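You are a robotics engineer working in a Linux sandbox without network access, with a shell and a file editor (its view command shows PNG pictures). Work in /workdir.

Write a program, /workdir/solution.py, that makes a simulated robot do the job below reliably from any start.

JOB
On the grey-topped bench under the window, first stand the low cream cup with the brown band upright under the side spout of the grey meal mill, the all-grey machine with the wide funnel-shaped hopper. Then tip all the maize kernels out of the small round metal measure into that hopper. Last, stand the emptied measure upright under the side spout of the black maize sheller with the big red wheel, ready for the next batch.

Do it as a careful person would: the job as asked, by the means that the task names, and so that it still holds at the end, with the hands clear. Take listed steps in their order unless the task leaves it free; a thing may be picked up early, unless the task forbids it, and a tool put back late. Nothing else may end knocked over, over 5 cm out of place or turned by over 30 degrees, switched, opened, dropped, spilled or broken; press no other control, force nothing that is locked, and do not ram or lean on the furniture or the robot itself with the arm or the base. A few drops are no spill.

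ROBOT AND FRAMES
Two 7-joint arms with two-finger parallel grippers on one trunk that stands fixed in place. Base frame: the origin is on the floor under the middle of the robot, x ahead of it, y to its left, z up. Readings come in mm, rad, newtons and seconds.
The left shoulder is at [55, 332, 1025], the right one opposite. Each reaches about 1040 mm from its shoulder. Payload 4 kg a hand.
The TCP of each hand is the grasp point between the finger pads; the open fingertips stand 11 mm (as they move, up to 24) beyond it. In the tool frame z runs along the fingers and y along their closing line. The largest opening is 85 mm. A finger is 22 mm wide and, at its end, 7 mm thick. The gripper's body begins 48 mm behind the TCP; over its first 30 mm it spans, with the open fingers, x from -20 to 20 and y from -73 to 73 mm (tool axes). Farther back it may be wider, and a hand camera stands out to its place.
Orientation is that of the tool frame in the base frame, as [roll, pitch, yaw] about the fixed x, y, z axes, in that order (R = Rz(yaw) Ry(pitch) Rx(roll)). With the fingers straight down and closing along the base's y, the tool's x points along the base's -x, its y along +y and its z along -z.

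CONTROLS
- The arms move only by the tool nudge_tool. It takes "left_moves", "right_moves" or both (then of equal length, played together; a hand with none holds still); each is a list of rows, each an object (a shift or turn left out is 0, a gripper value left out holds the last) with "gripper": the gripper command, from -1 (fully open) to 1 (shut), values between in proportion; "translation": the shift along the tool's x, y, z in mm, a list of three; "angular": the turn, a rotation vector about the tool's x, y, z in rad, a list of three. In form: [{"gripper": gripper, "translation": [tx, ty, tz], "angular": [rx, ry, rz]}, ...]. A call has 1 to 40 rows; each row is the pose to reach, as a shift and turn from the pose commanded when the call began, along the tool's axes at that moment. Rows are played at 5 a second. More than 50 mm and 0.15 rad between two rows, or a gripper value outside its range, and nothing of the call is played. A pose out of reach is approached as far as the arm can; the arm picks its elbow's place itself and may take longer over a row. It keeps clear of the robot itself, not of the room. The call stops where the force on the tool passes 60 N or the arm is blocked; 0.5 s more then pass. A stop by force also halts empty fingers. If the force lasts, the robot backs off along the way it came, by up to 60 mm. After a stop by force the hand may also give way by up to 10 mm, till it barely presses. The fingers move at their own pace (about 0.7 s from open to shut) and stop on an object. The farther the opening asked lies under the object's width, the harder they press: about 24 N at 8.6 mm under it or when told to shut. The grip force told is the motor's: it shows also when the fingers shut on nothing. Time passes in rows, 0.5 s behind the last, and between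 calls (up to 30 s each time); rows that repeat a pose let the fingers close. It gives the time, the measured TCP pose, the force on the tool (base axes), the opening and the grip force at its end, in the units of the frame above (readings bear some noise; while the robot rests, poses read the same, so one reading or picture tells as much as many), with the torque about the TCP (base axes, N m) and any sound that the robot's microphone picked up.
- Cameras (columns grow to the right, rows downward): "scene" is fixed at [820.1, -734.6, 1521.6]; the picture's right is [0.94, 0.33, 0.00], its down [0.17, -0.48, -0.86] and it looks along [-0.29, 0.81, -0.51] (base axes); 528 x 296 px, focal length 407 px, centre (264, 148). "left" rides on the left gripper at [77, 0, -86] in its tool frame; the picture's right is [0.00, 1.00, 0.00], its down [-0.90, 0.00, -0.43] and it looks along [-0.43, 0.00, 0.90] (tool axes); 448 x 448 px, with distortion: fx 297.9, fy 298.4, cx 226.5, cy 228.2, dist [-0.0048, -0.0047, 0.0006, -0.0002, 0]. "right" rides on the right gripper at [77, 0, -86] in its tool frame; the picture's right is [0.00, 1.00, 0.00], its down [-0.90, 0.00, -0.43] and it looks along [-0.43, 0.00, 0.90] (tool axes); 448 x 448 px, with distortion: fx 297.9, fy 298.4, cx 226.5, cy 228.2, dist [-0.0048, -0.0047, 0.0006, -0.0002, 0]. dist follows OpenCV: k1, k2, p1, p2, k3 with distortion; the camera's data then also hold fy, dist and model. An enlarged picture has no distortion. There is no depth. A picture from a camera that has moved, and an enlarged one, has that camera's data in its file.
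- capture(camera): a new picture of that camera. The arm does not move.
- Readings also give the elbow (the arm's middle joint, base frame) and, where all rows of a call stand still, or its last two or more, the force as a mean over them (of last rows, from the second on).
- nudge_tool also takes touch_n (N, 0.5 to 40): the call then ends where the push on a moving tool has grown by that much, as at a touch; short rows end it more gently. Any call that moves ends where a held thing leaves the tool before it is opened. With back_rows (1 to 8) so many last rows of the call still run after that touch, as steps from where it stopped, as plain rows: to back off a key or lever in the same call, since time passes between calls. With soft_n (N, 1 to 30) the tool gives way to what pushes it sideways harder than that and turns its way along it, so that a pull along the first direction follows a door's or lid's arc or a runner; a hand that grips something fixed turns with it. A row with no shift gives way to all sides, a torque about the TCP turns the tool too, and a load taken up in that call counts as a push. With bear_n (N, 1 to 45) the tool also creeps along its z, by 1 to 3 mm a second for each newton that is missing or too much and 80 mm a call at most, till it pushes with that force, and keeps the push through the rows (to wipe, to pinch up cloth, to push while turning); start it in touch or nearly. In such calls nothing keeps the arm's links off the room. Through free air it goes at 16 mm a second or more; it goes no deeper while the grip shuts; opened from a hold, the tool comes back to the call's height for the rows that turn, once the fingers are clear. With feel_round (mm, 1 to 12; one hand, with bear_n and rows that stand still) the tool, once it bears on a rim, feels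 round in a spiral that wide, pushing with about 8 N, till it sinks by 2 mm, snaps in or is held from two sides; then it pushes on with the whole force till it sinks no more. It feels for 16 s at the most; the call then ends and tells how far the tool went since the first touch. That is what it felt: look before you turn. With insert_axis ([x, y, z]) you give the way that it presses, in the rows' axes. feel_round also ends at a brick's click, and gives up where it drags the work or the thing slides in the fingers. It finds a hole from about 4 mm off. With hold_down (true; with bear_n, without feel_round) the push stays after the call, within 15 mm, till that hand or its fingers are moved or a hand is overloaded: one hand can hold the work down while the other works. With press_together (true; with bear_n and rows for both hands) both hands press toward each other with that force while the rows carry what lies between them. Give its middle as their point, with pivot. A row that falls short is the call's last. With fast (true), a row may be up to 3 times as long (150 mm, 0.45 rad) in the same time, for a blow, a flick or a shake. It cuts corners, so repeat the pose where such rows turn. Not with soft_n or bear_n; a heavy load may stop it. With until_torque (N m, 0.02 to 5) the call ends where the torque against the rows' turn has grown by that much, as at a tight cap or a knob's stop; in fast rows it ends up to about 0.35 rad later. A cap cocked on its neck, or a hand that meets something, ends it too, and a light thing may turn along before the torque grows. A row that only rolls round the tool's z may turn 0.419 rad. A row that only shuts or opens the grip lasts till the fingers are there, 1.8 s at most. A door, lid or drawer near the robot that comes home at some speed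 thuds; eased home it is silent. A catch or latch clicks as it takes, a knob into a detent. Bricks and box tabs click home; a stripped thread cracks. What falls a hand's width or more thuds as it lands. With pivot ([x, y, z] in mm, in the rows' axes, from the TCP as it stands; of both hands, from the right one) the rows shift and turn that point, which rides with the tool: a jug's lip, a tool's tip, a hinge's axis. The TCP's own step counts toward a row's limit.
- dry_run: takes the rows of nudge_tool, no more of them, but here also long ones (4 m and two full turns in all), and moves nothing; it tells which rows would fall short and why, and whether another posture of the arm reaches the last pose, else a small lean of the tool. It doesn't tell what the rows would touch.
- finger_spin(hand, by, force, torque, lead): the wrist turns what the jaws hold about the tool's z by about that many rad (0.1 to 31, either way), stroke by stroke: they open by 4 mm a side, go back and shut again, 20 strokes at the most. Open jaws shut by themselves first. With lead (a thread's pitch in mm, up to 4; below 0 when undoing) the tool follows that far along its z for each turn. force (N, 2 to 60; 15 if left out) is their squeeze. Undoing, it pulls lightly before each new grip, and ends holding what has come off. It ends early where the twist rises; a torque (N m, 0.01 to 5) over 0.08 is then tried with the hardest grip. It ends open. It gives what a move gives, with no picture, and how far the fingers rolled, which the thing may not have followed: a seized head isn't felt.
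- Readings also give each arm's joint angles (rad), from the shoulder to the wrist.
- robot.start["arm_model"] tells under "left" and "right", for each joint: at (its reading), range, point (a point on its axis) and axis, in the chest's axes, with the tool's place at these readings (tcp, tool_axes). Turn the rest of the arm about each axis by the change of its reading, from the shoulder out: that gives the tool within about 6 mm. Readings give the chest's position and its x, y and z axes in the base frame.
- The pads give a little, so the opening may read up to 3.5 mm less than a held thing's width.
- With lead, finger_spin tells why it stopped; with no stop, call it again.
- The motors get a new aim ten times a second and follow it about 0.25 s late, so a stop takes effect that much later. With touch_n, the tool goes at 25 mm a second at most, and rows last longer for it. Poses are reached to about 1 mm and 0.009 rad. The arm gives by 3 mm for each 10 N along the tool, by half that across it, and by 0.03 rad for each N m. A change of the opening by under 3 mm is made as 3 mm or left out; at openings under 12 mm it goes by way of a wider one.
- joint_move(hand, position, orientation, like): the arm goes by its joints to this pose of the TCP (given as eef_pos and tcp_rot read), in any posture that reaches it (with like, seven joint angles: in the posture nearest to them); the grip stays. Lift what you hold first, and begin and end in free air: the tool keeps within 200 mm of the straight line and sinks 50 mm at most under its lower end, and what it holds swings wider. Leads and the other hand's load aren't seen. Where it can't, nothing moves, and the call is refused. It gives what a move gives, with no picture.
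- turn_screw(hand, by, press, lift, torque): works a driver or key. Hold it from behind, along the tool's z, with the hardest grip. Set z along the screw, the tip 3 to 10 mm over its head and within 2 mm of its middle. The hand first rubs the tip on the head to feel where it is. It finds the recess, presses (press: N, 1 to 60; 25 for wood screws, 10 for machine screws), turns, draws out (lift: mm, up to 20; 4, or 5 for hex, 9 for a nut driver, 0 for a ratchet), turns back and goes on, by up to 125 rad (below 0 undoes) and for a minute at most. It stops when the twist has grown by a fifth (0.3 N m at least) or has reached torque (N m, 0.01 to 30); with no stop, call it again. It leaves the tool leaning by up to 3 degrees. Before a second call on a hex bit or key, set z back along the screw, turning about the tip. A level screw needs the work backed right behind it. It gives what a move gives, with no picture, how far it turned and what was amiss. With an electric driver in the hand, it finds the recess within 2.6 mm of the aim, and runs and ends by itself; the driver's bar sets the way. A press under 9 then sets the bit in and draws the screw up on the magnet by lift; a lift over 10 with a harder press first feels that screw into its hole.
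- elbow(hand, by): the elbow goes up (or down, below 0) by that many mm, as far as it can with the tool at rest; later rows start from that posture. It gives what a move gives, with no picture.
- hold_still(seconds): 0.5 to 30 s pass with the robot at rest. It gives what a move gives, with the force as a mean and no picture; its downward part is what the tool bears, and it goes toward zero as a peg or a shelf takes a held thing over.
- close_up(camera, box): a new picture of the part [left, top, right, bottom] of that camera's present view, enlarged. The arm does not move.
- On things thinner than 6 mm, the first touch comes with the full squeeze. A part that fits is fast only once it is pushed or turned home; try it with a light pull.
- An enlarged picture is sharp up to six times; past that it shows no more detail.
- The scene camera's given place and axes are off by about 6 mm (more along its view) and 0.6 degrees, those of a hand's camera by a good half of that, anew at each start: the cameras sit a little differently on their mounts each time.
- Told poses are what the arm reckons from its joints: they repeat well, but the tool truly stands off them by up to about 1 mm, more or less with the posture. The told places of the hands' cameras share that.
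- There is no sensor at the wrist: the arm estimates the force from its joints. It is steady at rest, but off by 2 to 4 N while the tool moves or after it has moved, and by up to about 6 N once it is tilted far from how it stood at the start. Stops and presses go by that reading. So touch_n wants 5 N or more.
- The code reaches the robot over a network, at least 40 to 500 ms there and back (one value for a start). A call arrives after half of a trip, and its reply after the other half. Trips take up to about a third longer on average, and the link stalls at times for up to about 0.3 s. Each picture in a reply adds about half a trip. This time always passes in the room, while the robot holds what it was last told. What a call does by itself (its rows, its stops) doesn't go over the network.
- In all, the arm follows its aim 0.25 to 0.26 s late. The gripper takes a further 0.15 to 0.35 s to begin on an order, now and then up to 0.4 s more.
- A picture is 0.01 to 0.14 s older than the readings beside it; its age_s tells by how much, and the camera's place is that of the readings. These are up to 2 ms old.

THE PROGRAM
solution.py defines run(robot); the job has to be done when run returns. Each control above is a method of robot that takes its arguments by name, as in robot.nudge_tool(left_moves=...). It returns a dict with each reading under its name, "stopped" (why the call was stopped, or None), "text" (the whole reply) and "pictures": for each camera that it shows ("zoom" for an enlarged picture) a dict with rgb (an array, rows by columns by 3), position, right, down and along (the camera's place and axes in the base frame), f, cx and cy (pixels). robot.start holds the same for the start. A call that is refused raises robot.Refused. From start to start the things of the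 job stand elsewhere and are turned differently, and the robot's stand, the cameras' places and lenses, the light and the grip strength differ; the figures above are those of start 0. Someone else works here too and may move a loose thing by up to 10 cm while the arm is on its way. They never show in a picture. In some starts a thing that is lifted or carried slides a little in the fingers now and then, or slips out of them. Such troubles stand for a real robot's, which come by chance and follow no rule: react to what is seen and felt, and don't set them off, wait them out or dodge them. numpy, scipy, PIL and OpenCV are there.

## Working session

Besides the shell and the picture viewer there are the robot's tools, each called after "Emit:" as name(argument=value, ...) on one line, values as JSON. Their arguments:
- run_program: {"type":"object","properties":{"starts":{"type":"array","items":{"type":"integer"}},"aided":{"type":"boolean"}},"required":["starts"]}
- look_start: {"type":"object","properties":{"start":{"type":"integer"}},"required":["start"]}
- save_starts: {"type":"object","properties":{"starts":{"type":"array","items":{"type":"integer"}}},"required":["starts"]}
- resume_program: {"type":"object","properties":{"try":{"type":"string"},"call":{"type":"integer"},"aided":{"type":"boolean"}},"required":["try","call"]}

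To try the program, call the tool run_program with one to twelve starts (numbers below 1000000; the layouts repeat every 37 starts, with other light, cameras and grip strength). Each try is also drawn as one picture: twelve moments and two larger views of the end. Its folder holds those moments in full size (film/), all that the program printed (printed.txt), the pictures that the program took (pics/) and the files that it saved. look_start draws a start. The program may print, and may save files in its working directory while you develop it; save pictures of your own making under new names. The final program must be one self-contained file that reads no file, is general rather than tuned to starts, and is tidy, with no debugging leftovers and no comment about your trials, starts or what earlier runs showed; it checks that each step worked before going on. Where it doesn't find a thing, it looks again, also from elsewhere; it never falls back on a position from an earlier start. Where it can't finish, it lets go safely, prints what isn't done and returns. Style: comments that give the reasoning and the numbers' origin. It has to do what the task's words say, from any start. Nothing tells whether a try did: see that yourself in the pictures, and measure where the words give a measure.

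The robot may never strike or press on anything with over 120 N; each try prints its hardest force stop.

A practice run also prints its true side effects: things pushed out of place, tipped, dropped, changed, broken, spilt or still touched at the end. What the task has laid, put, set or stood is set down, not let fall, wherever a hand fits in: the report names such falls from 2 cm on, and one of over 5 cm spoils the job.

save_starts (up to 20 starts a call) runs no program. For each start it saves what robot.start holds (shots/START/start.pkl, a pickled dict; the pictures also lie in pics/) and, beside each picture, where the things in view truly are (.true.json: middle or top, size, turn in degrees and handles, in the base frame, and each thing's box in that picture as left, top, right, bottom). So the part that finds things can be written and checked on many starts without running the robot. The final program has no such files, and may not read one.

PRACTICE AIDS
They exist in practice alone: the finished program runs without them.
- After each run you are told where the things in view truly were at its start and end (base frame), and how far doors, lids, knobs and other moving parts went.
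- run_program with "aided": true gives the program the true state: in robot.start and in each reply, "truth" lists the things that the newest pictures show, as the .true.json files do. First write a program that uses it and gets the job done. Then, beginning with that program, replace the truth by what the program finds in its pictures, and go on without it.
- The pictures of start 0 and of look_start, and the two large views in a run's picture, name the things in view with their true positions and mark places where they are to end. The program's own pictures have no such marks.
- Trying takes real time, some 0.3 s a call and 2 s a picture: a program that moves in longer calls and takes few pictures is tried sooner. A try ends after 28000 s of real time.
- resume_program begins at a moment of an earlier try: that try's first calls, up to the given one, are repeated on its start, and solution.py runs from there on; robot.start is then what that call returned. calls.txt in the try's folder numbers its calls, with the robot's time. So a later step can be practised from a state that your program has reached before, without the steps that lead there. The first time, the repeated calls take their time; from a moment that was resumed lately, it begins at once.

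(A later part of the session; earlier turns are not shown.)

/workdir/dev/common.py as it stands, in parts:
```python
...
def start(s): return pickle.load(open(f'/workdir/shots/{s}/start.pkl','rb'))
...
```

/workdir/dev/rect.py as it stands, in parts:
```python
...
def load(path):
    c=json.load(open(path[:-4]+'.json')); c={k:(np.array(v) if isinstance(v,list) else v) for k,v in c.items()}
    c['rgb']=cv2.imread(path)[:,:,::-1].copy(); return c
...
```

```bash
cd /workdir; ls; ls dev dev/src runs; cat dev/src/a_head.py dev/src/c_kin.py
```

```text
dev
pics
runs
shots
solution.py
start0
dev:
common.py
data.pkl
fake.py
kin.py
lib0.py
m.png
m2.png
mont.py
ov.py
rect.py
solids.py
src
study.py
study2.py
study3.py
study4.py
t1.py
t2.py
tab.py

dev/src:
a_head.py
c_kin.py
d_plan.py
x_aided.py

runs:
002_start1
004_start0
004_start4
005_start0
006_start0
007_start2
008_start13
008_start2
008_start23
008_start27
008_start29
008_start3
008_start5
008_start8
"""Cup under the meal mill's spout, kernels into its hopper, measure under the sheller's spout."""
from dataclasses import dataclass

import cv2
import numpy as np
from scipy import ndimage, optimize
from scipy.spatial.transform import Rotation

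# ------------------------------------------------------------------------------------------------
# The things of the job. Lengths in mm, angles in rad. Sizes were measured in rectified pictures.
# "Bench axes": origin on the floor under the hopper's axis, u toward the wall, v along the bench
# toward the sheller, z up. Where these axes lie is found anew in the pictures at every start.
# ------------------------------------------------------------------------------------------------
BENCH_TOP, BENCH_FRONT, WALL = 800.0, -180.0, 420.0
HOPPER_RIM_Z, HOPPER_RADIUS = 1071.0, 64.0
MILL_SPOUT, SHELLER_SPOUT = (0.0, -118.0), (0.0, 250.0)

# What is fixed to the bench, as boxes (half sizes) and cylinders along an axis (radius, half length).
SOLIDS = [
    # meal mill: hopper in three steps, body, grinding disc, column, foot, plate, spout, crank
    ('z', (0, 0, 1052), (65, 20)), ('z', (0, 0, 1022), (54, 12)), ('z', (0, 0, 1000), (36, 14)),
    ('u', (0, 0, 950), (37, 43)), ('v', (0, -40, 950), (50, 16)), ('z', (0, 0, 860), (24, 60)),
    ('z', (0, 0, 820), (37, 20)), ('box', (0, 0, 804), (56, 56, 9)),
    ('v', (0, -88, 932), (16, 34)), ('z', (0, -117, 921), (11, 12)),
    ('u', (-65, 0, 950), (16, 26)), ('box', (-85, 0, 895), (7, 11, 58)), ('u', (-130, 0, 840), (15, 42)),
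    # maize sheller: body, inlet, wheel, legs, plate, spout, crank
    ('u', (0, 390, 965), (58, 50)), ('z', (0, 390, 1050), (38, 42)), ('u', (-52, 390, 965), (104, 10)),
    ('box', (0, 390, 860), (20, 50, 60)), ('box', (0, 390, 804), (56, 56, 9)),
    ('v', (0, 293, 950), (17, 45)), ('z', (0, 252, 936), (11, 12)),
    ('box', (-68, 390, 920), (8, 14, 60)), ('u', (-113, 390, 875), (15, 42)),
    # the third machine, beyond the sheller: bowl, body, spouts, crank
    ('z', (10, 820, 1090), (100, 50)), ('z', (10, 820, 930), (80, 130)), ('box', (10, 830, 890), (70, 180, 90)),
    ('box', (-110, 820, 880), (70, 30, 70)),
    # sausage filler: gear case, barrel, crank; last, the maize cobs by the wall
    ('box', (-20, -300, 875), (58, 24, 77)), ('box', (-20, -420, 862), (52, 110, 62)),
    ('box', (-88, -300, 880), (12, 16, 52)), ('u', (-143, -300, 845), (15, 44)),
    ('box', (310, 402, 818), (76, 76, 19)),
]


@dataclass(frozen=True)
class Vessel:
    name: str
    radius: float       # of the rim, mid-wall
    height: float
    foot: float         # radius of the base
    flare: float        # outward lean of the wall under the rim
    spout: tuple        # where it is to stand, in bench axes


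CUP = Vessel('cup', 46.0, 59.0, 24.0, 0.17, MILL_SPOUT)
MEASURE = Vessel('measure', 39.0, 70.0, 40.0, 0.0, SHELLER_SPOUT)
UP = np.array([0.0, 0.0, 1.0])


def unit(v):
    return v / np.linalg.norm(v, axis=-1, keepdims=True)


def turn(axis, angle):
    """Rotation matrices about axis 0, 1 or 2 for an array of angles."""
    angle = np.asarray(angle, float)
    i, j = (axis + 1) % 3, (axis + 2) % 3
    R = np.zeros(angle.shape + (3, 3))
    R[..., axis, axis] = 1
    R[..., i, i] = R[..., j, j] = np.cos(angle)
    R[..., j, i] = np.sin(angle)
    R[..., i, j] = -R[..., j, i]
    return R


def apply(R, v):
    return np.einsum('...ij,...j->...i', R, v)


def inverse(R):
    return np.swapaxes(R, -1, -2)


def heading(angle):
    return np.stack([np.cos(angle), np.sin(angle), np.zeros_like(angle)], -1)


def wrap(angle):
    return (angle + np.pi) % (2 * np.pi) - np.pi


def around(count):
    return np.arange(count) * 2 * np.pi / count


@dataclass(frozen=True)
class Bench:
    """Where the bench axes lie in the base frame."""
    x: float
    y: float
    yaw: float

    def to_base(self, points):
        return np.asarray(points, float) @ turn(2, self.yaw).T + (self.x, self.y, 0)

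    def from_base(self, points):
        return (np.asarray(points, float) - (self.x, self.y, 0)) @ turn(2, self.yaw)


@dataclass
class Placed:
    """A vessel standing on the bench: the middle of its base, and where its handle points."""
    vessel: Vessel
    foot: np.ndarray
    handle: float = None


# ------------------------------------------------------------------------------------------------
# Arm model and clearance
# ------------------------------------------------------------------------------------------------
class Chain:
    """Kinematics of one arm, for many postures at once."""

    def __init__(self, start, hand):
        model = start['arm_model'][hand]
        points, axes = np.array(model['point'] + [model['tcp']]), np.array(model['axis'])
        tool = np.array(model['tool_axes']).T
        # Turned back to all-zero readings the arm stands straight up; its axes are then z, y, z, ...
        for i in range(7):
            back = Rotation.from_rotvec(-model['at'][i] * unit(axes[i])).as_matrix()
            points[i + 1:] = (points[i + 1:] - points[i]) @ back.T + points[i]
            axes[i + 1:] = axes[i + 1:] @ back.T
            tool = back @ tool
        self.origin = points[0] + start['chest position']
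        self.links = np.diff(points, axis=0)
        self.sign = np.sign(axes.sum(1))
        self.tool = np.round(tool)
        self.low, self.high = np.array(model['range']).T
        self.shoulder = self.origin + UP * self.links[0, 2]

    def frames(self, q):
        """Places (n, 8, 3) and axes (n, 8, 3, 3) of the seven joints and the tool."""
        q = np.atleast_2d(q) * self.sign
        P, F = np.empty((len(q), 8, 3)), np.empty((len(q), 8, 3, 3))
        P[:, 0], R = self.origin, np.eye(3)
        for i in range(7):
            F[:, i] = R = R @ turn(1 if i % 2 else 2, q[:, i])
            P[:, i + 1] = P[:, i] + R @ self.links[i]
        F[:, 7] = R @ self.tool
        return P, F

    def pose(self, q):
        P, F = self.frames(q)
        return (P[0, 7], F[0, 7]) if np.ndim(q) == 1 else (P[:, 7], F[:, 7])

    def axes(self, F):
        return np.stack([F[:, i, :, 1 if i % 2 else 2] * self.sign[i] for i in range(7)], 1)

    def slack(self, q):
        """Angle left to the nearest joint's end."""
        return np.minimum(q - self.low, self.high - q).min(-1)

    def solve(self, q, pos, rot, rounds=5):
        """The postures next to q that have these tool poses (Newton), and whether they got there."""
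        q = np.atleast_2d(q).copy()
        for last in [False] * rounds + [True]:
            P, F = self.frames(q)
            twist = np.cross(F[:, 7], rot, axis=-2).sum(-1) / 2
            # 300 mm, the hand's length, weighs a shift against a turn.
            error = np.concatenate([(pos - P[:, 7]) / 300, twist], 1)
            if last:
                return q, (np.abs(error).max(1) < 0.003) & ((F[:, 7] * rot).sum((1, 2)) > 2.9)
            axes = self.axes(F)
            J = np.concatenate([np.cross(axes, P[:, 7:] - P[:, :7]) / 300, axes], 2)
            step = apply(J, np.linalg.solve(inverse(J) @ J + 1e-4 * np.eye(6), error[..., None])[..., 0])
            q += step / np.maximum(1, np.abs(step).max(1, keepdims=True) / 0.4)

    def level(self, q, up):
        """The postures next to q in which the tool's vector `up` points straight up."""
        q = np.atleast_2d(q).copy()
        for _ in range(5):
            F = self.frames(q)[1]
            now = F[:, 7] @ up
            J = np.cross(self.axes(F), now[:, None])
            step = apply(J, np.linalg.solve(inverse(J) @ J + 1e-3 * np.eye(3), (UP - now)[..., None])[..., 0])
            q += step / np.maximum(1, np.abs(step).max(1, keepdims=True) / 0.5)
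        return q

    def postures(self, pos, rot, swivels=np.radians([-100, -75, -50, -25, 0, 25, 50, 75, 100])):
        """Postures for the tool poses, with the elbow swung by each swivel from straight up.

        Returns them with the index of their pose. The closed form leaves out the links' small
        side offsets; solve() puts them back in.
        """
        upper, fore, hand = self.links[1:, 2].reshape(3, 2).sum(1)
        reach = pos - rot[:, :, 2] * hand - self.shoulder
        span = np.linalg.norm(reach, axis=1)
        usable = np.flatnonzero((span < upper + fore - 3) & (span > 250))
        index, swivel, shoulder, wrist = (a.ravel() for a in np.meshgrid(usable, swivels, (1, -1), (1, -1)))
        reach, span = reach[index], span[index, None]
        side = unit(np.cross(reach, UP))
        along = (upper ** 2 - fore ** 2 + span ** 2) / (2 * span)
        out = np.cos(swivel)[:, None] * np.cross(side, unit(reach)) + np.sin(swivel)[:, None] * side
        elbow = along * unit(reach) + np.sqrt(upper ** 2 - along ** 2) * out

        def aim(v, branch):
            return np.arctan2(branch * v[:, 1], branch * v[:, 0]), branch * np.arccos(np.clip(v[:, 2], -1, 1))

        q1, q2 = aim(elbow / upper, shoulder)
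        R = turn(2, q1) @ turn(1, q2)
        q3, q4 = aim(apply(inverse(R), (reach - elbow) / fore), 1)
        M = inverse(R @ turn(2, q3) @ turn(1, q4)) @ rot[index] @ self.tool.T
        q5, q6 = aim(M[:, :, 2], wrist)
        q7 = np.arctan2(wrist * M[:, 2, 1], -wrist * M[:, 2, 0])
        q = np.stack([q1, q2, q3, q4, q5, q6, q7], 1) * self.sign
        keep = self.slack(q) > 0
        q, reached = self.solve(q[keep], pos[index[keep]], rot[index[keep]], 3)
        good = reached & (self.slack(q) > JOINT_SLACK)
        return q[good], index[keep][good]


JOINT_SLACK = 0.08      # kept from the joints' ends: a joint move lands within 0.03 rad of its posture
HANDLE_RADIUS = 18.0
OPENING = 34.0          # the fingers pass a wall with 15 mm to spare on each side

# Balls that cover the arm: (frame, x, y, z, radius). Frames 1 to 4 ride on the links, 7 is the tool.
ARM_BALLS = np.array(
    [(1, 0, 0, 0, 72), (1, 0, 0, 70, 66), (1, 0, 0, 140, 58), (1, 0, 0, 210, 56), (2, 0, 0, 70, 58),
     (2, 0, 0, 140, 68), (2, 0, 0, 210, 76), (3, 0, 0, 70, 64), (3, 0, 0, 140, 54), (3, 0, 0, 200, 50),
     (4, 0, 0, 50, 54), (4, 0, 0, 106, 62), (7, 0, 0, -265, 52)]
    + [(7, 0, 0, z, 42) for z in (-225, -190, -155, -122)]
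    + [(7, 0, 0, -80, 28), (7, -42, 0, -108, 28), (7, 82, 0, -105, 24), (7, 55, 0, -115, 18)]
    + [(7, 58, y, -160, 28) for y in (-30, 0, 30)]
    + [(7, 0, side * y, z, r) for side in (-1, 1)
       for y, z, r in ((30, -85, 22), (52, -75, 21), (38, -48, 21), (27, -22, 18), (20, -2, 12), (20, 13, 12))],
    float)


def solid_distance(points, kind, middle, size):
    offset = np.abs(points - np.float32(middle))
    if kind == 'box':
        beyond = offset - np.float32(size)
    else:
        axis = 'uvz'.index(kind)
        radial = np.hypot(offset[..., axis - 1], offset[..., axis - 2])
        beyond = np.stack([radial - size[0], offset[..., axis] - size[1]], -1)
    return np.sqrt((np.maximum(beyond, 0) ** 2).sum(-1)) + np.minimum(beyond.max(-1), 0)


class Fixtures:
    """Distance to the machines and the wall, looked up in a 10 mm grid in bench axes."""
    CORNER, STEP, SHAPE = np.array([-330, -680, 780]), 10, (77, 180, 52)

    def __init__(self):
        points = np.float32(np.stack(np.indices(self.SHAPE), -1) * self.STEP + self.CORNER)
        self.grid = WALL - points[..., 0]
        for solid in SOLIDS:
            self.grid = np.minimum(self.grid, solid_distance(points, *solid))

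    def distance(self, points):
        cells = (points.reshape(-1, 3) - self.CORNER) / self.STEP
        return ndimage.map_coordinates(self.grid, cells.T, order=1, mode='nearest').reshape(points.shape[:-1])


def handle_middle(handle):
    """The cup's handle is a loop under the rim that reaches 78 mm from the axis."""
    return heading(handle) * 62 + UP * 36


def vessel_balls(vessel, handle=None):
    """Balls (x, y, z, radius) that cover a vessel standing at the origin."""
    ring = heading(around(8))
    balls = [np.c_[ring * (r - 12) + UP * z, np.full(8, 15)]
             for r, z in ((vessel.radius, vessel.height - 13), (vessel.foot, 15))]
    if handle is not None:
        balls.append([(*handle_middle(handle), HANDLE_RADIUS)])
    return np.concatenate(balls)


@dataclass
class Hold:
    """How a vessel sits in the hand: the middle of its base and its axes, in tool axes."""
    vessel: Vessel
    foot: np.ndarray
    axes: np.ndarray
    handle: float = None

    def tool_pose(self, foot, axes):
        """The tool's poses that give the vessel these poses."""
        rot = axes @ self.axes.T
        return foot - rot @ self.foot, rot

    def balls(self):
        balls = vessel_balls(self.vessel, self.handle)
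        return np.c_[balls[:, :3] @ self.axes.T + self.foot, balls[:, 3]]


class Space:
    """What one arm has to keep clear of at the moment."""

    def __init__(self, chain, fixtures, bench, loose, other_arm, hold=None):
        self.chain, self.fixtures, self.bench, self.hold = chain, fixtures, bench, hold
        self.loose, self.other_arm = loose, other_arm
        self.balls = ARM_BALLS
        if hold is not None:
            carried = hold.balls()
            self.balls = np.r_[ARM_BALLS, np.c_[np.full(len(carried), 7), carried]]
            fingers = (self.balls[:, 3] > -30) & (np.arange(len(self.balls)) < len(ARM_BALLS))
            fingers &= self.balls[:, 0] == 7
            self.balls[fingers, 2] -= 12 * np.sign(self.balls[fingers, 2])      # shut on the wall

    def gap(self, q, standing=False):
        """The least clearance of each posture. With `standing`, the held vessel may be on the bench."""
        P, F = self.chain.frames(q)
        frame, radius = self.balls[:, 0].astype(int), self.balls[:, 4]
        points = np.empty((len(P), len(frame), 3))
        for k in set(frame):
            points[:, frame == k] = P[:, k, None] + self.balls[frame == k, 1:4] @ inverse(F[:, k])
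        local = self.bench.from_base(points)
        top = np.hypot(np.maximum(BENCH_FRONT - local[..., 0], 0), np.maximum(local[..., 2] - BENCH_TOP, 0))
        # The bench's height is known exactly, so a vessel may be carried low: 11 mm up counts as close,
        # 17 mm as well clear.
        held = np.s_[len(ARM_BALLS):]
        top[:, held] = np.inf if standing else radius[held] + 5 * (top[:, held] - radius[held] - 10)
        gaps = np.minimum(top, self.fixtures.distance(local))
        for thing in self.loose:
            vessel = thing.vessel
            middle = thing.foot + UP * vessel.height / 2
            gaps = np.minimum(gaps, solid_distance(points, 'z', middle, (vessel.radius + 3, vessel.height / 2)))
            if thing.handle is not None:
                middle = thing.foot + handle_middle(thing.handle)
                gaps = np.minimum(gaps, np.linalg.norm(points - middle, axis=-1) - HANDLE_RADIUS)
        # The robot itself: the plate that bears the arms, the post on it, both arms' feet, the other arm.
        moving = points[:, 3:]
        own = np.minimum(solid_distance(moving, 'box', (45, 0, 700), (128, 462, 42)),
                         solid_distance(moving, 'z', (-45, 0, 1400), (35, 700)))
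        own = np.minimum(own, solid_distance(np.abs(moving), 'z', (60, 330, 900), (65, 190)))
        squares = ((moving ** 2).sum(-1)[..., None] + (self.other_arm[:, :3] ** 2).sum(-1)
                   - 2 * moving @ self.other_arm[:, :3].T)
        own = np.minimum(own, (np.sqrt(np.maximum(squares, 0)) - self.other_arm[:, 3]).min(-1))
        upper_arm = np.linalg.norm(points[:, 12:] - points[:, 2, None], axis=-1) - 90
        own[:, 9:] = np.minimum(own[:, 9:], upper_arm)
        gaps[:, 3:] = np.minimum(gaps[:, 3:], own)
        return (gaps - radius).min(1)


def parked_balls(chain, q):
    """A few generous balls (x, y, z, radius) over an arm at rest, its hand and camera included."""
    P, F = chain.frames(q)
    links = [(*(P[0, int(k)] + F[0, int(k)] @ (x, y, z)), r + 10) for k, x, y, z, r in ARM_BALLS[:13]]
    hand = [(*(P[0, 7] + F[0, 7] @ (x, 0, z)), r) for x, z, r in ((15, -180, 95), (20, -100, 100), (0, -30, 85))]
    return np.array(links + hand)


def pinch(vessel, lean, side):
    """The hold with one finger inside the rim and one outside.

    Both vessels are too wide to be taken across. The fingers point along the vessel's x, `lean` away
    from straight down with the camera on top, and close across the wall on its +y or -y `side`.
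    """
    rot = turn(0, -side * vessel.flare) @ turn(1, -lean) @ np.diag([1.0, -1, -1])
    # The shut fingertip is 24 mm beyond the TCP and 22 mm wide. Its lower corner goes 24 mm under the
    # rim, which gives the pads a long lever against the vessel's weight; less with a flat hand, whose
    # pads would otherwise span too much of the curved wall. What they span is centred on the pinch.
    depth = np.interp(lean, np.radians([45, 65]), [24, 17])
    corner = np.array([-11.0, 0, 24])
    behind, ahead = depth * np.tan(lean), 22 * np.cos(lean)
    on_wall = turn(0, -side * vessel.flare) @ ((behind - ahead) / 2, 0, -depth)
    pos = on_wall + (0, side * (vessel.radius - 2), vessel.height) - rot @ corner
    return Hold(vessel, -rot.T @ pos, rot.T)
```

```bash
cd /workdir; cat dev/src/d_plan.py; cat dev/src/x_aided.py
```

```text
# ------------------------------------------------------------------------------------------------
# Planning. The arms reach between and over the machines and the robot doesn't keep its links off
# the room, so whole postures are planned and then played as short joint moves.
# ------------------------------------------------------------------------------------------------
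LEVER = np.array([900, 900, 550, 600, 300, 320, 130.0])     # mm that the hand moves per rad of each joint
LEAST_GAP = 6.0         # the balls are some 5 to 10 mm fatter than the arm, so this still leaves room
WIDE_GAP = 35.0         # kept on the way, wherever the ends of a move allow it
LIFT = 18.0             # off the bench, yet under both spouts (110 and 125 mm over it)
LEANS = np.radians([20, 35, 48, 56, 63, 70])


def stride(a, b):
    return np.linalg.norm((b - a) * LEVER, axis=-1)


class Route:
    """Finds a way between two postures (RRT-Connect, then shortened); a held vessel stays level."""

    def __init__(self, space, start, goal, wide):
        self.space, self.chain, self.start, self.goal, self.wide = space, space.chain, start, goal, wide
        self.up = None if space.hold is None else space.hold.axes[:, 2]
        self.ends = self.chain.pose(np.array([start, goal]))[0]
        self.end_gaps = space.gap(np.array([start, goal]))
        self.random = np.random.default_rng(0)

    def free_run(self, q):
        """For lines (..., steps, 7) of finely spaced postures: how many of each are free from its start."""
        flat = q.reshape(-1, 7)
        # Near its ends a way can't be much freer than they are; from there the margin grows.
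        away = np.linalg.norm(self.chain.pose(flat)[0][:, None] - self.ends, axis=-1)
        need = np.minimum(self.wide, (self.end_gaps - 2 + self.wide / 250 * np.maximum(away - 40, 0)).min(1))
        free = ((self.space.gap(flat) >= need) & (self.chain.slack(flat) > JOINT_SLACK / 2)).reshape(q.shape[:-1])
        free[..., 1:] &= stride(q[..., :-1, :], q[..., 1:, :]) < 60
        free[..., 0] = True
        return np.cumprod(free, -1).sum(-1)

    def toward(self, a, b):
        """The postures from a toward b as far as they are free, and whether they get there."""
        q = np.linspace(a, b, int(stride(a, b) / 14) + 2)
        if self.up is not None:
            q = self.chain.level(q, self.up)
        count = self.free_run(q)
        return q[:count], count == len(q)

    def spokes(self, node):
        """Straight tool moves on from a node, level or rising: these find the way out of a slot."""
        flat = heading(around(8) + self.random.uniform(0, 1))
        directions = np.r_[flat, unit(flat + 0.4 * UP), unit(flat + 1.2 * UP), UP[None]]
        pos, rot = self.chain.pose(node[-1])
        lines = [np.tile(node[-1], (len(directions), 1))]
        for distance in range(10, 220, 10):
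            lines.append(self.chain.solve(lines[-1], pos + distance * directions, rot, 1)[0])
        lines = np.stack(lines, 1)
        counts = self.free_run(lines)
        if self.up is not None:
            counts = np.minimum(counts, np.cumprod(self.chain.pose(lines.reshape(-1, 7))[1][:, 2].dot(self.up)
                                                   .reshape(len(lines), -1) > 0.999, 1).sum(1))
        return [np.r_[node, lines[k, 1:counts[k] * 5 // 6]] for k in np.argsort(-counts)[:10] if counts[k] > 3]

    def search(self, rounds=200):
        way, there = self.toward(self.start, self.goal)
        if there:
            return way
        # A node is the whole way to it from its tree's root.
        trees = [[root[None]] + self.spokes(root[None]) for root in (self.start, self.goal)]

        def grow(tree, target):
            nearest = tree[(stride(np.array([node[-1] for node in tree]), target)
                            * self.random.uniform(1, 1.5, len(tree))).argmin()]
            way, there = self.toward(nearest[-1], target)
            way = way if there else way[:max(1, len(way) * 3 // 4)]
            node = np.r_[nearest, way[1:]]
            if len(way) > 2:
                tree.append(node)
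            return node, there

        for k in range(rounds):
            tree, other = trees[k % 2], trees[1 - k % 2]
            if k % 10 in (4, 5):
                tree += self.spokes(tree[self.random.integers(len(tree))])
            if k % 4 < 2:
                first = tree[self.random.integers(len(tree))]
            else:
                share = self.random.uniform(-0.1, 1.1)
                target = self.start + share * (self.goal - self.start) + self.random.normal(0, 0.2 + k / rounds, 7)
                first, _ = grow(tree, np.clip(target, self.chain.low + 0.15, self.chain.high - 0.15))
            second, there = grow(other, first[-1])
            if there:
                way = np.r_[first, second[-2::-1]]
                return self.shorten(way[::-1] if k % 2 else way)
        return None

    def shorten(self, way):
        for _ in range(70):
            i, j = np.sort(self.random.choice(len(way), 2, replace=False))
            cut, there = self.toward(way[i], way[j])
            if there and stride(cut[:-1], cut[1:]).sum() < stride(way[i:j], way[i + 1:j + 1]).sum() - 1:
                way = np.r_[way[:i], cut, way[j + 1:]]
        return way

    def waypoints(self, way):
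        """Few postures such that straight joint moves between them stay free and close to the way."""
        gaps, picked, i = self.space.gap(way), [], 0
        while i < len(way) - 1:
            reach = np.flatnonzero(np.abs(way[i:] - way[i]).max(1) > 0.7)
            j = max(i + 1, i + reach[0] - 1 if len(reach) else len(way) - 1)
            while j > i + 1:
                straight = np.linspace(way[i], way[j], j - i + 1)
                level = self.up is None or (self.chain.pose(straight)[1] @ self.up)[:, 2].min() > np.cos(0.08)
                if level and self.space.gap(straight).min() > 0.85 * min(gaps[i:j + 1].min(), self.wide) - 0.5:
                    break
                j = i + max(1, (j - i) * 3 // 4)
            picked.append(way[j])
            i = j
        return picked


def find_route(space, start, goal):
    for wide in (WIDE_GAP, WIDE_GAP * 0.6, WIDE_GAP * 0.35):
        route = Route(space, start, goal, wide)
        way = route.search()
        if way is not None:
            return route.waypoints(way)
    return None


def comfort(chain, q):
    """A bonus, in mm of clearance, for postures in which the arm can follow small corrections."""
    elbow_height = chain.frames(q)[0][:, 3, 2]
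    return -(40 * np.maximum(0.3 - chain.slack(q), 0) + 30 * np.maximum(0.55 - q[:, 3], 0)
             + 0.03 * np.maximum(1150 - elbow_height, 0))


def lead(rot):
    """From a pinch to where the fingers are out of the vessel: back along them, and a little steeper.

    It rises by 38 mm, 14 more than the fingers reach in.
    """
    back = 0.2 * UP - rot[..., :, 2]
    return back * 38 / back[..., 2:]


@dataclass
class Options:
    """Postures for one step, with the least clearance along that step and a value for each."""
    q: np.ndarray
    gap: np.ndarray
    value: np.ndarray
    detail: np.ndarray

    @classmethod
    def rate(cls, chain, q, gap, detail, bonus=0.0):
        value = 1.6 * np.minimum(gap, 18) + 0.3 * np.clip(gap - 18, 0, 25) + comfort(chain, q) + bonus
        keep = gap >= LEAST_GAP
        return cls(q[keep], gap[keep], value[keep], detail[keep])

    def ranked(self, start, count=3):
        """Indices of the best few, a long way from `start` counted against each."""
        return unlike(self.value - effort(start, self.q), self.q, count)


def effort(a, b):
    """What a move between postures costs, in mm of clearance."""
    change = np.abs(a - b)
    return 2.5 * change.max(-1) + 0.8 * change.sum(-1)


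def unlike(worth, q, count):
    """Indices of the postures of most worth, each well apart from those before it."""
    picked = []
    while len(picked) < count and np.isfinite(worth).any():
        picked.append(worth.argmax())
        worth = np.where(np.abs(q - q[worth.argmax()]).max(1) < 0.45, -np.inf, worth)
    return picked


def pinch_options(empty, laden, hold, foot, yaws=around(72)):
    """Postures for holding a vessel that stands at `foot`; their detail is the vessel's yaw.

    Each is checked with the hand drawn back out of the vessel and with the vessel lifted.
    """
    chain = empty.chain
    pos, rot = hold.tool_pose(foot, turn(2, yaws))
    q, index = chain.postures(pos, rot)
    gap = np.where(q[:, 3] > 0.25, empty.gap(q), -np.inf) if len(q) else np.zeros(0)
    keep = gap >= LEAST_GAP
    q, index, gap = q[keep], index[keep], gap[keep]
    if len(q):
        pos, rot = pos[index], rot[index]
        gap = np.minimum(gap, laden.gap(q, standing=True))
        for space, shift in ((empty, lead(rot) / 2), (empty, lead(rot)), (laden, LIFT * UP)):
            moved, reached = chain.solve(q, pos + shift, rot, 4)
            there = space.gap(moved, standing=True)
            gap = np.where(reached & (chain.slack(moved) > JOINT_SLACK), np.minimum(gap, there), -np.inf)
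    return Options.rate(chain, q, gap, yaws[index])


TILTS = np.radians([0, 22, 44, 62, 74, 84, 93, 102, 111, 120, 129])


def pour_pose(hold, hopper, style, tilt):
    """Tool poses in a pour. A style is (lip's place on the rim, direction, swing per tilt, extra height)."""
    lip, direction, swing, extra = style.T
    direction = direction + swing * (tilt - np.pi / 2)
    axes = turn(2, direction) @ turn(1, tilt) @ turn(2, -lip)
    # The lip stays 20 mm short of the hopper's axis, as the kernels fly on by about that much. It is as
    # low as the measure's base allows, which hangs under it until the measure lies flat.
    height = 17 + extra + MEASURE.height * max(np.cos(tilt), -0.1) + 10 * (tilt < 1)
    target = hopper - 20 * heading(direction) + height[:, None] * UP
    return hold.tool_pose(target - apply(axes, MEASURE.radius * heading(lip) + MEASURE.height * UP), axes)


def follow_pour(chain, hold, hopper, style, q, tilts):
    """The postures at these tilts, each from the one before, and whether the arm can follow."""
    steps, good = [], np.ones(len(q), bool)
    for tilt in tilts:
        moved, reached = chain.solve(q, *pour_pose(hold, hopper, style, tilt), 4)
        good &= reached & (chain.slack(moved) > JOINT_SLACK) & (moved[:, 3] > 0.3) & (np.abs(moved - q).max(1) < 0.7)
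        steps.append(q := moved)
    return np.stack(steps, 1), good


def pour_options(space, hopper):
    """Postures from which the held measure can be poured; their detail is the pour's style."""
    chain, hold = space.chain, space.hold
    # The lip lies on the side away from the fingers, so no kernel can lodge on them.
    away = np.sign((hold.axes.T @ hold.foot)[1])
    styles = np.array([(away * lip, direction, away * swing, extra) for lip in np.radians([35, 55, 75])
                       for direction in around(18) for swing in (0, -0.5) for extra in (0, 12)])
    q, index = chain.postures(*pour_pose(hold, hopper, styles, TILTS[-1]), np.radians([-70, -35, 0, 35, 70]))
    keep = space.gap(q) >= LEAST_GAP if len(q) else index
    q, styles = q[keep], styles[index[keep]]
    steps, good = follow_pour(chain, hold, hopper, styles, q, TILTS[::-1])
    steps, styles = steps[good], styles[good]
    if not len(steps):
        return Options(steps[:, 0], *np.zeros((3, 0)))
    flat = steps.reshape(-1, 7)
    gap = space.gap(flat).reshape(len(steps), -1).min(1)
    bonus = (comfort(chain, flat).reshape(len(steps), -1).min(1) - 0.4 * styles[:, 3]
             - 2 * np.abs(np.diff(steps, axis=1)).max(2).sum(1))
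    return Options.rate(chain, steps[:, -1], gap, styles, bonus)


@dataclass
class Plan:
    hand: str
    hold: Hold
    pick: np.ndarray
    stops: list         # the postures to which the vessel is then carried
    gap: float
    value: float


def plans_for(hand, start, space_with, thing, goal, hopper=None):
    """Ways for one arm to take `thing`, pour it out (if a hopper is given) and stand it at `goal`."""
    empty, plans = space_with(None), []
    for lean in LEANS:
        for side in (1, -1):
            hold = pinch(thing.vessel, lean, side)
            laden = space_with(hold)
            yaws = around(72)
            if thing.handle is not None:
                # The outer finger and the hand behind it need this arc of the rim free of the handle.
                from_pinch = wrap(side * (thing.handle - yaws) - np.pi / 2)
                yaws = yaws[(from_pinch < -0.9) | (from_pinch > 1.2)]
            picks = pinch_options(empty, laden, hold, thing.foot, yaws)
            places = pinch_options(empty, laden, hold, goal) if len(picks.q) else picks
            if not len(places.q):
                continue
            if hopper is None:
                stops = places
                worth = places.value - effort(picks.q[:, None], places.q)
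                if thing.handle is not None:
                    handles = goal + handle_middle(thing.handle - picks.detail[:, None] + places.detail)
                    room = empty.fixtures.distance(empty.bench.from_base(handles)) - HANDLE_RADIUS
                    worth = np.where(room < LEAST_GAP + 3, -np.inf, worth + np.minimum(room - 18, 0))
            else:
                stops = pour_options(laden, hopper)
                if not len(stops.q):
                    continue
                onward = places.value - effort(stops.q[:, None], places.q)
                worth = stops.value + onward.max(1) - effort(picks.q[:, None], stops.q)
            # Around 50 degrees the pads lie deep on the wall and the hand is still clear of the spouts.
            total = picks.value - effort(start, picks.q) / 2 + worth.max(1) - 12 * abs(lean - 0.9)
            for i in unlike(total, picks.q, 2):
                j = worth[i].argmax()
                k = j if hopper is None else onward[j].argmax()
                handle = None if thing.handle is None else thing.handle - picks.detail[i]
                stages = ([] if hopper is None else [stops.q[j]]) + [shifted(empty.chain, places.q[k], LIFT * UP)]
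                plans.append(Plan(hand, Hold(hold.vessel, hold.foot, hold.axes, handle), picks.q[i], stages,
                                  min(picks.gap[i], stops.gap[j], places.gap[k]), total[i]))
    return plans


def shifted(chain, q, shift):
    """The posture next to q with the tool moved by `shift`."""
    pos, rot = chain.pose(q)
    return chain.solve(q, pos + shift, rot)[0][0]

import time, pickle
CAM_POS = np.array([77.0, 0, -86]); CAM_AXES = np.array([[0, 1, 0], [-0.9026, 0, -0.4305], [-0.4305, 0, 0.9026]]).T
class Job:
    def __init__(s, robot):
        s.robot = robot; s.r = robot.start; s.fx = Fixtures(); s.T = {}; s.data = []
        s.ch = {h: Chain(robot.start, h) for h in ('left', 'right')}
        s.note(robot.start)
        h = s.T['meal mill hopper']; s.B = Bench(*h['centre'][:2], np.radians(h['yaw'] + 90))
    def note(s, r):
        if 'left_eef_pos' in r: s.r = r
        for t in r.get('truth', []): s.T[t['name']] = t
        if r.get('stopped'): print('STOPPED', r['stopped'])
        extra=[l for l in r['text'].split('\n') if not l.startswith(('left_','right_','time','chest')) and 'joints allow' not in l]
        if extra and 'pictures' in r and not r['pictures']: print('  TEXT',extra)
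        return r
    def q(s, h): return np.array(s.r[h + '_joint angles'])
    def pose(s, h): return np.array(s.r[h + '_eef_pos']), Rotation.from_euler('xyz', s.r[h + '_tcp_rot']).as_matrix()
    def thing(s, v):
        if v is CUP:
            c = s.T['cider cup']; a = np.radians(c['yaw'])
            return Placed(CUP, np.array(c['centre'][:2] + [800]) - 15 * heading(a), a)
        return Placed(MEASURE, np.array(s.T['maize measure']['centre'][:2] + [800.]))
    def space(s, h, loose, hold=None):
        o = 'left' if h == 'right' else 'right'
        return Space(s.ch[h], s.fx, s.B, loose, parked_balls(s.ch[o], s.q(o)), hold)
    def snap(s, cam, tag, h, v=None):
        r = s.note(s.robot.capture(camera=cam))
        s.data.append(dict(tag=tag, pic=r['pictures'][cam], cam=cam, hand=h, pose=s.pose(h), truth={t['name']: t for t in r['truth']}, width=s.r[h + '_grip_width'], hold=getattr(s,'hold',None) and (s.hold.vessel.name,s.hold.foot,s.hold.axes)))
        pickle.dump(s.data, open('data.pkl', 'wb'))
        if v:
            t = s.T['cider cup' if v is CUP else 'maize measure']; p, R = s.pose(h)
            print(f"{tag} t{s.r['time']:.0f} c{np.round(s.B.from_base(t['centre'])).astype(int)} tilt {t['tilt']} intool {np.round(R.T @ (t['centre'] - p)).astype(int)} w {s.r[h + '_grip_width']} f {s.r[h + '_finger_force']} F {s.r[h + '_contact_force']}")
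    def jm(s, h, q):
        p, R = s.ch[h].pose(q)
        s.note(s.robot.joint_move(hand=h, position=p.tolist(), orientation=Rotation.from_matrix(R).as_euler('xyz').tolist(), like=q.tolist()))
        if np.abs(s.q(h) - q).max() > 0.06: print('  posture off', np.round(s.q(h) - q, 2), 'w', s.r[h + '_grip_width'])
    def travel(s, h, sp, goal):
        t = time.time(); way = find_route(sp, s.q(h), goal)
        print(f'  route {len(way)} pts, {time.time() - t:.1f}s, joint {np.abs(np.diff([s.q(h)] + way, axis=0)).max(1).sum():.1f}')
        for q in way: s.jm(h, q)
    def slide(s, h, p, R, step=15, **kw):
        p0, R0 = s.pose(h); q0 = s.q(h); w = Rotation.from_matrix(R0.T @ R).as_rotvec(); d = R0.T @ (p - p0)
        n = int(max(1, np.ceil(np.linalg.norm(d) / step), np.ceil(np.linalg.norm(w) / 0.06)))
        s.note(s.robot.nudge_tool(**{h + '_moves': [dict(translation=(d * k / n).tolist(), angular=(w * k / n).tolist()) for k in range(1, n + 1)]}, **kw))
        qe = s.ch[h].solve(q0, p, R)[0][0]
        print('  slide err', np.round(s.pose(h)[0] - p, 1), 'drift', np.round(np.abs(s.q(h) - qe).max(), 2), 'elbow', np.round(np.linalg.norm(s.ch[h].frames(qe)[0][0, 3] - s.r[h + '_elbow'])))
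    def grip(s, h, w):
        s.note(s.robot.nudge_tool(**{h + '_moves': [dict(gripper=1 - 2 * w / 85)]}))
    def choose(s, thing, loose, goal=None):
        v = thing.vessel; pour = v is MEASURE and goal is None
        if goal is None: goal = s.B.to_base((*v.spout, 800))
        P = [p for h in s.ch for p in plans_for(h, s.q(h), lambda H: s.space(h, loose, H), thing, goal, s.B.to_base((0, 0, 1071)) if pour else None)]
        for p in sorted(P, key=lambda p: -p.value)[:6]:
            qs = [shifted(s.ch[p.hand], p.pick, LIFT * UP)] + p.stops
            if all(find_route(s.space(p.hand, loose, p.hold), a, b) for a, b in zip(qs, qs[1:])):
                print(v.name, p.hand, 'lean', round(np.degrees(np.arccos(-p.hold.axes[2, 2]))), 'side', np.sign(p.hold.foot[1]), 'gap', round(p.gap), 'tot', round(p.value))
                return p.hand, p.hold, p.pick
            print(v.name, 'noroute tot')
    def survey(s, h):
        rng = np.random.default_rng(1); n = 150
        eye = s.B.to_base(rng.uniform((-260, 150, 1320), (-120, 230, 1400), (n, 3))); z = unit(s.B.to_base((60, 190, 900)) - eye)
        x = unit(np.cross(z, UP)); R = np.stack([x, np.cross(z, x), z], -1) @ turn(2, rng.uniform(-0.7, 0.7, n)) @ CAM_AXES.T
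        sp = s.space(h, [s.thing(CUP), s.thing(MEASURE)]); q, i = s.ch[h].postures(eye - R @ CAM_POS, R)
        O = Options.rate(s.ch[h], q, sp.gap(q), i)
        s.travel(h, sp, O.q[O.ranked(s.q(h), 1)[0]]); s.snap(h, 'survey', h)
    def move(s, v):
        other = s.thing(MEASURE if v is CUP else CUP); thing = s.thing(v); t = time.time()
        h, H, q = s.choose(thing, [other]); ch = s.ch[h]; print('  choose', round(time.time() - t, 1))
        s.grip(h, OPENING); s.survey(h)
        for _ in range(3):
            p, R = ch.pose(q); pre = ch.solve(q, p + lead(R), R)[0][0]
            s.travel(h, s.space(h, [other, thing]), pre); s.snap(h, 'pre_' + v.name, h, v); s.snap('scene', 'scene_pre', h)
            now = s.thing(v)
            if np.linalg.norm(now.foot - thing.foot) < 5: break
            print('MOVED', now.foot - thing.foot); thing = now; other = s.thing(MEASURE if v is CUP else CUP); h2, H, q = s.choose(thing, [other])
            if h2 != h: print('other arm'); return
        s.slide(h, p, R, touch_n=10); s.snap(h, 'at_' + v.name, h, v)
        s.grip(h, 0); s.hold = H; s.snap(h, 'shut_' + v.name, h, v)
        s.slide(h, p + LIFT * UP, R); s.snap(h, 'lift_' + v.name, h, v)
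        laden = s.space(h, [other], H)
        if v is MEASURE:
            hop = s.B.to_base((0, 0, 1071)); po = pour_options(laden, hop); k = po.ranked(s.q(h), 1)[0]
            print('pour style', np.round(po.detail[k], 2), 'gap', po.gap[k])
            s.travel(h, laden, po.q[k]); s.snap(h, 'prepour', h, v)
            steps = follow_pour(ch, H, hop, po.detail[k:k + 1], po.q[k:k + 1], TILTS)[0][0]
            for i, q in enumerate(steps[1:], 1):
                s.jm(h, q)
                if i in (4, 6, 8, 10): s.snap(h, f'pour{i}', h, v)
            for q in steps[[8, 6, 4, 2, 0]]: s.jm(h, q)
            s.snap(h, 'postpour', h, v)
        pl = pinch_options(s.space(h, [other]), laden, H, s.B.to_base((*v.spout, 800))); q = pl.q[pl.ranked(s.q(h), 1)[0]]
        p, R = ch.pose(q); s.travel(h, laden, ch.solve(q, p + LIFT * UP, R)[0][0]); s.snap(h, 'over_' + v.name, h, v)
        s.slide(h, p - 3 * UP, R, step=5, touch_n=6); s.snap(h, 'down_' + v.name, h, v)
        s.grip(h, OPENING); s.hold = None; s.slide(h, p + lead(R), R); s.snap(h, 'off_' + v.name, h, v)
        s.travel(h, s.space(h, [other, s.thing(v)]), np.array(s.robot.start[h + '_joint angles'])); s.snap('scene', 'scene_after', h, v)
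def run(robot):
    j = Job(robot); j.move(CUP); j.move(MEASURE); j.survey('left' if j.data[-1]['hand'] == 'left' else 'right')
```

```bash
cd /workdir; cat dev/common.py dev/rect.py dev/mont.py; grep -l MOVED runs/*/printed.txt; ls runs/008_start2/pics | head -40; ls shots/0 shots/0/pics; python3 -c "
import pickle
d=pickle.load(open('shots/0/start.pkl','rb'))
print(d.keys()); print({k:(v if k!='rgb' else v.shape) for k,v in d['pictures']['left'].items()}); print({k:(v if k!='rgb' else v.shape) for k,v in d['pictures']['scene'].items()})"
```

```text
import json,pickle
import numpy as np
def truth(s):
    T={}
    for c in ['left','right','scene']:
        for t in json.load(open(f'/workdir/shots/{s}/pics/000_{c}.true.json'))['things']:
            T.setdefault(t['name'],t)
    return T
def start(s): return pickle.load(open(f'/workdir/shots/{s}/start.pkl','rb'))
def bench(s):
    T=truth(s); h=T['meal mill hopper']; a=np.radians(h['yaw']+90)
    R=np.array([[np.cos(a),-np.sin(a),0],[np.sin(a),np.cos(a),0],[0,0,1]])
    return np.array([h['centre'][0],h['centre'][1],0.]),R,a
import cv2,json,numpy as np
from common import *
def load(path):
    c=json.load(open(path[:-4]+'.json')); c={k:(np.array(v) if isinstance(v,list) else v) for k,v in c.items()}
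    c['rgb']=cv2.imread(path)[:,:,::-1].copy(); return c
def proj(c,P):
    d=P-c['position']; z=d@c['along']; x=d@c['right']/z; y=d@c['down']/z
    if 'dist' in c:
        k1,k2,p1,p2,k3=c['dist']; r2=x*x+y*y; g=1+k1*r2+k2*r2*r2+k3*r2**3
        x,y=x*g+2*p1*x*y+p2*(r2+2*x*x),y*g+p1*(r2+2*y*y)+2*p2*x*y
    u=c['cx']+c['f']*x-.5; v=c['cy']+c.get('fy',c['f'])*y-.5
    return np.where(z>1,u,-1e3),np.where(z>1,v,-1e3)
def rect(c,s,fn,ar,br,sc=2,tick=20):
    o,R,_=bench(s)
    A,B=np.meshgrid(np.arange(ar[0],ar[1],np.sign(ar[1]-ar[0])/sc),np.arange(br[0],br[1],np.sign(br[1]-br[0])/sc))
    P=np.stack(np.broadcast_arrays(*fn(A,B)),-1)@R.T+o
    u,v=proj(c,P)
    im=cv2.remap(c['rgb'][:,:,::-1].copy(),u.astype('f'),v.astype('f'),cv2.INTER_CUBIC); ov=im.copy()
    for a in range(int(np.ceil(min(ar)/tick))*tick,max(ar),tick):
        x=int(abs(a-ar[0])*sc); cv2.line(ov,(x,0),(x,9999),(0,255,0),1)
        if a%(2*tick)==0: cv2.putText(im,str(a),(x-12,12),0,.4,(0,255,255),1);cv2.putText(ov,str(a),(x-12,12),0,.4,(0,255,255),1)
    for b in range(int(np.ceil(min(br)/tick))*tick,max(br),tick):
        y=int(abs(b-br[0])*sc); cv2.line(ov,(0,y),(9999,y),(0,255,0),1)
        if b%(2*tick)==0: cv2.putText(im,str(b),(0,y+4),0,.4,(0,255,255),1);cv2.putText(ov,str(b),(0,y+4),0,.4,(0,255,255),1)
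    return cv2.addWeighted(im,.75,ov,.25,0)
import cv2,numpy as np,glob,sys
def mont(files,cols=3,out='/workdir/dev/m.png',scale=1):
    ims=[cv2.imread(x) if isinstance(x,str) else x for x in files]
    if scale!=1: ims=[cv2.resize(i,None,fx=scale,fy=scale,interpolation=cv2.INTER_AREA if scale<1 else cv2.INTER_CUBIC) for i in ims]
    h=max(i.shape[0] for i in ims); w=max(i.shape[1] for i in ims)
    rows=-(-len(ims)//cols); M=np.zeros((rows*h,cols*w,3),np.uint8)
    for k,i in enumerate(ims):
        if isinstance(files[k],str): cv2.putText(i,files[k].split('/')[-1][:-4],(3,14),0,0.5,(0,255,0),1)
        M[k//cols*h:k//cols*h+i.shape[0],k%cols*w:k%cols*w+i.shape[1]]=i
    cv2.imwrite(out,M)
if __name__=='__main__':
    mont(sys.argv[3:],int(sys.argv[1]),scale=float(sys.argv[2]))
000_left.json
000_left.png
000_right.json
000_right.png
000_scene.json
000_scene.png
006_left.json
006_left.png
012_left.json
012_left.png
013_scene.json
013_scene.png
015_left.json
015_left.png
018_left.json
018_left.png
020_left.json
020_left.png
028_left.json
028_left.png
030_left.json
030_left.png
034_left.json
034_left.png
044_scene.json
044_scene.png
050_left.json
050_left.png
055_left.json
055_left.png
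056_scene.json
056_scene.png
058_left.json
058_left.png
060_left.json
060_left.png
063_left.json
063_left.png
068_left.json
068_left.png
shots/0:
pics
start.pkl

shots/0/pics:
000_left.json
000_left.png
000_left.true.json
000_right.json
000_right.png
000_right.true.json
000_scene.json
000_scene.png
000_scene.true.json
dict_keys(['stopped', 'text', 'time', 'left_eef_pos', 'left_tcp_rot', 'left_contact_force', 'left_torque', 'left_grip_width', 'left_finger_force', 'left_joint angles', 'left_elbow', 'right_eef_pos', 'right_tcp_rot', 'right_contact_force', 'right_torque', 'right_grip_width', 'right_finger_force', 'right_joint angles', 'right_elbow', 'chest position', 'chest axes', 'pictures', 'arm_model'])
{'position': array([ 297. ,  335.3, 1215.4]), 'right': array([-0.001 ,  1.    , -0.0034]), 'down': array([0.9026, 0.0024, 0.4304]), 'along': array([ 0.4304, -0.0026, -0.9026]), 'f': 297.9, 'cx': 226.5, 'cy': 228.2, 'fy': 298.4, 'dist': array([-0.0048, -0.0047,  0.0006, -0.0002,  0.    ]), 'model': 'radial', 'age_s': 0.048, 'rgb': (448, 448, 3)}
{'position': array([ 820.1, -734.6, 1521.6]), 'right': array([0.9429, 0.3332, 0.    ]), 'down': array([ 0.1714, -0.485 , -0.8576]), 'along': array([-0.2857,  0.8086, -0.5143]), 'f': 406.6, 'cx': 264.0, 'cy': 148.0, 'age_s': 0.038, 'rgb': (296, 528, 3)}
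```

```bash
cd /workdir; python3 dev/mont.py 3 1 $(for s in 0 1 2 3 4 5 6 7 8 9 10 11 12 13 14; do ls shots/$s/pics/*scene.png; done)
```

```text
(no output)
```

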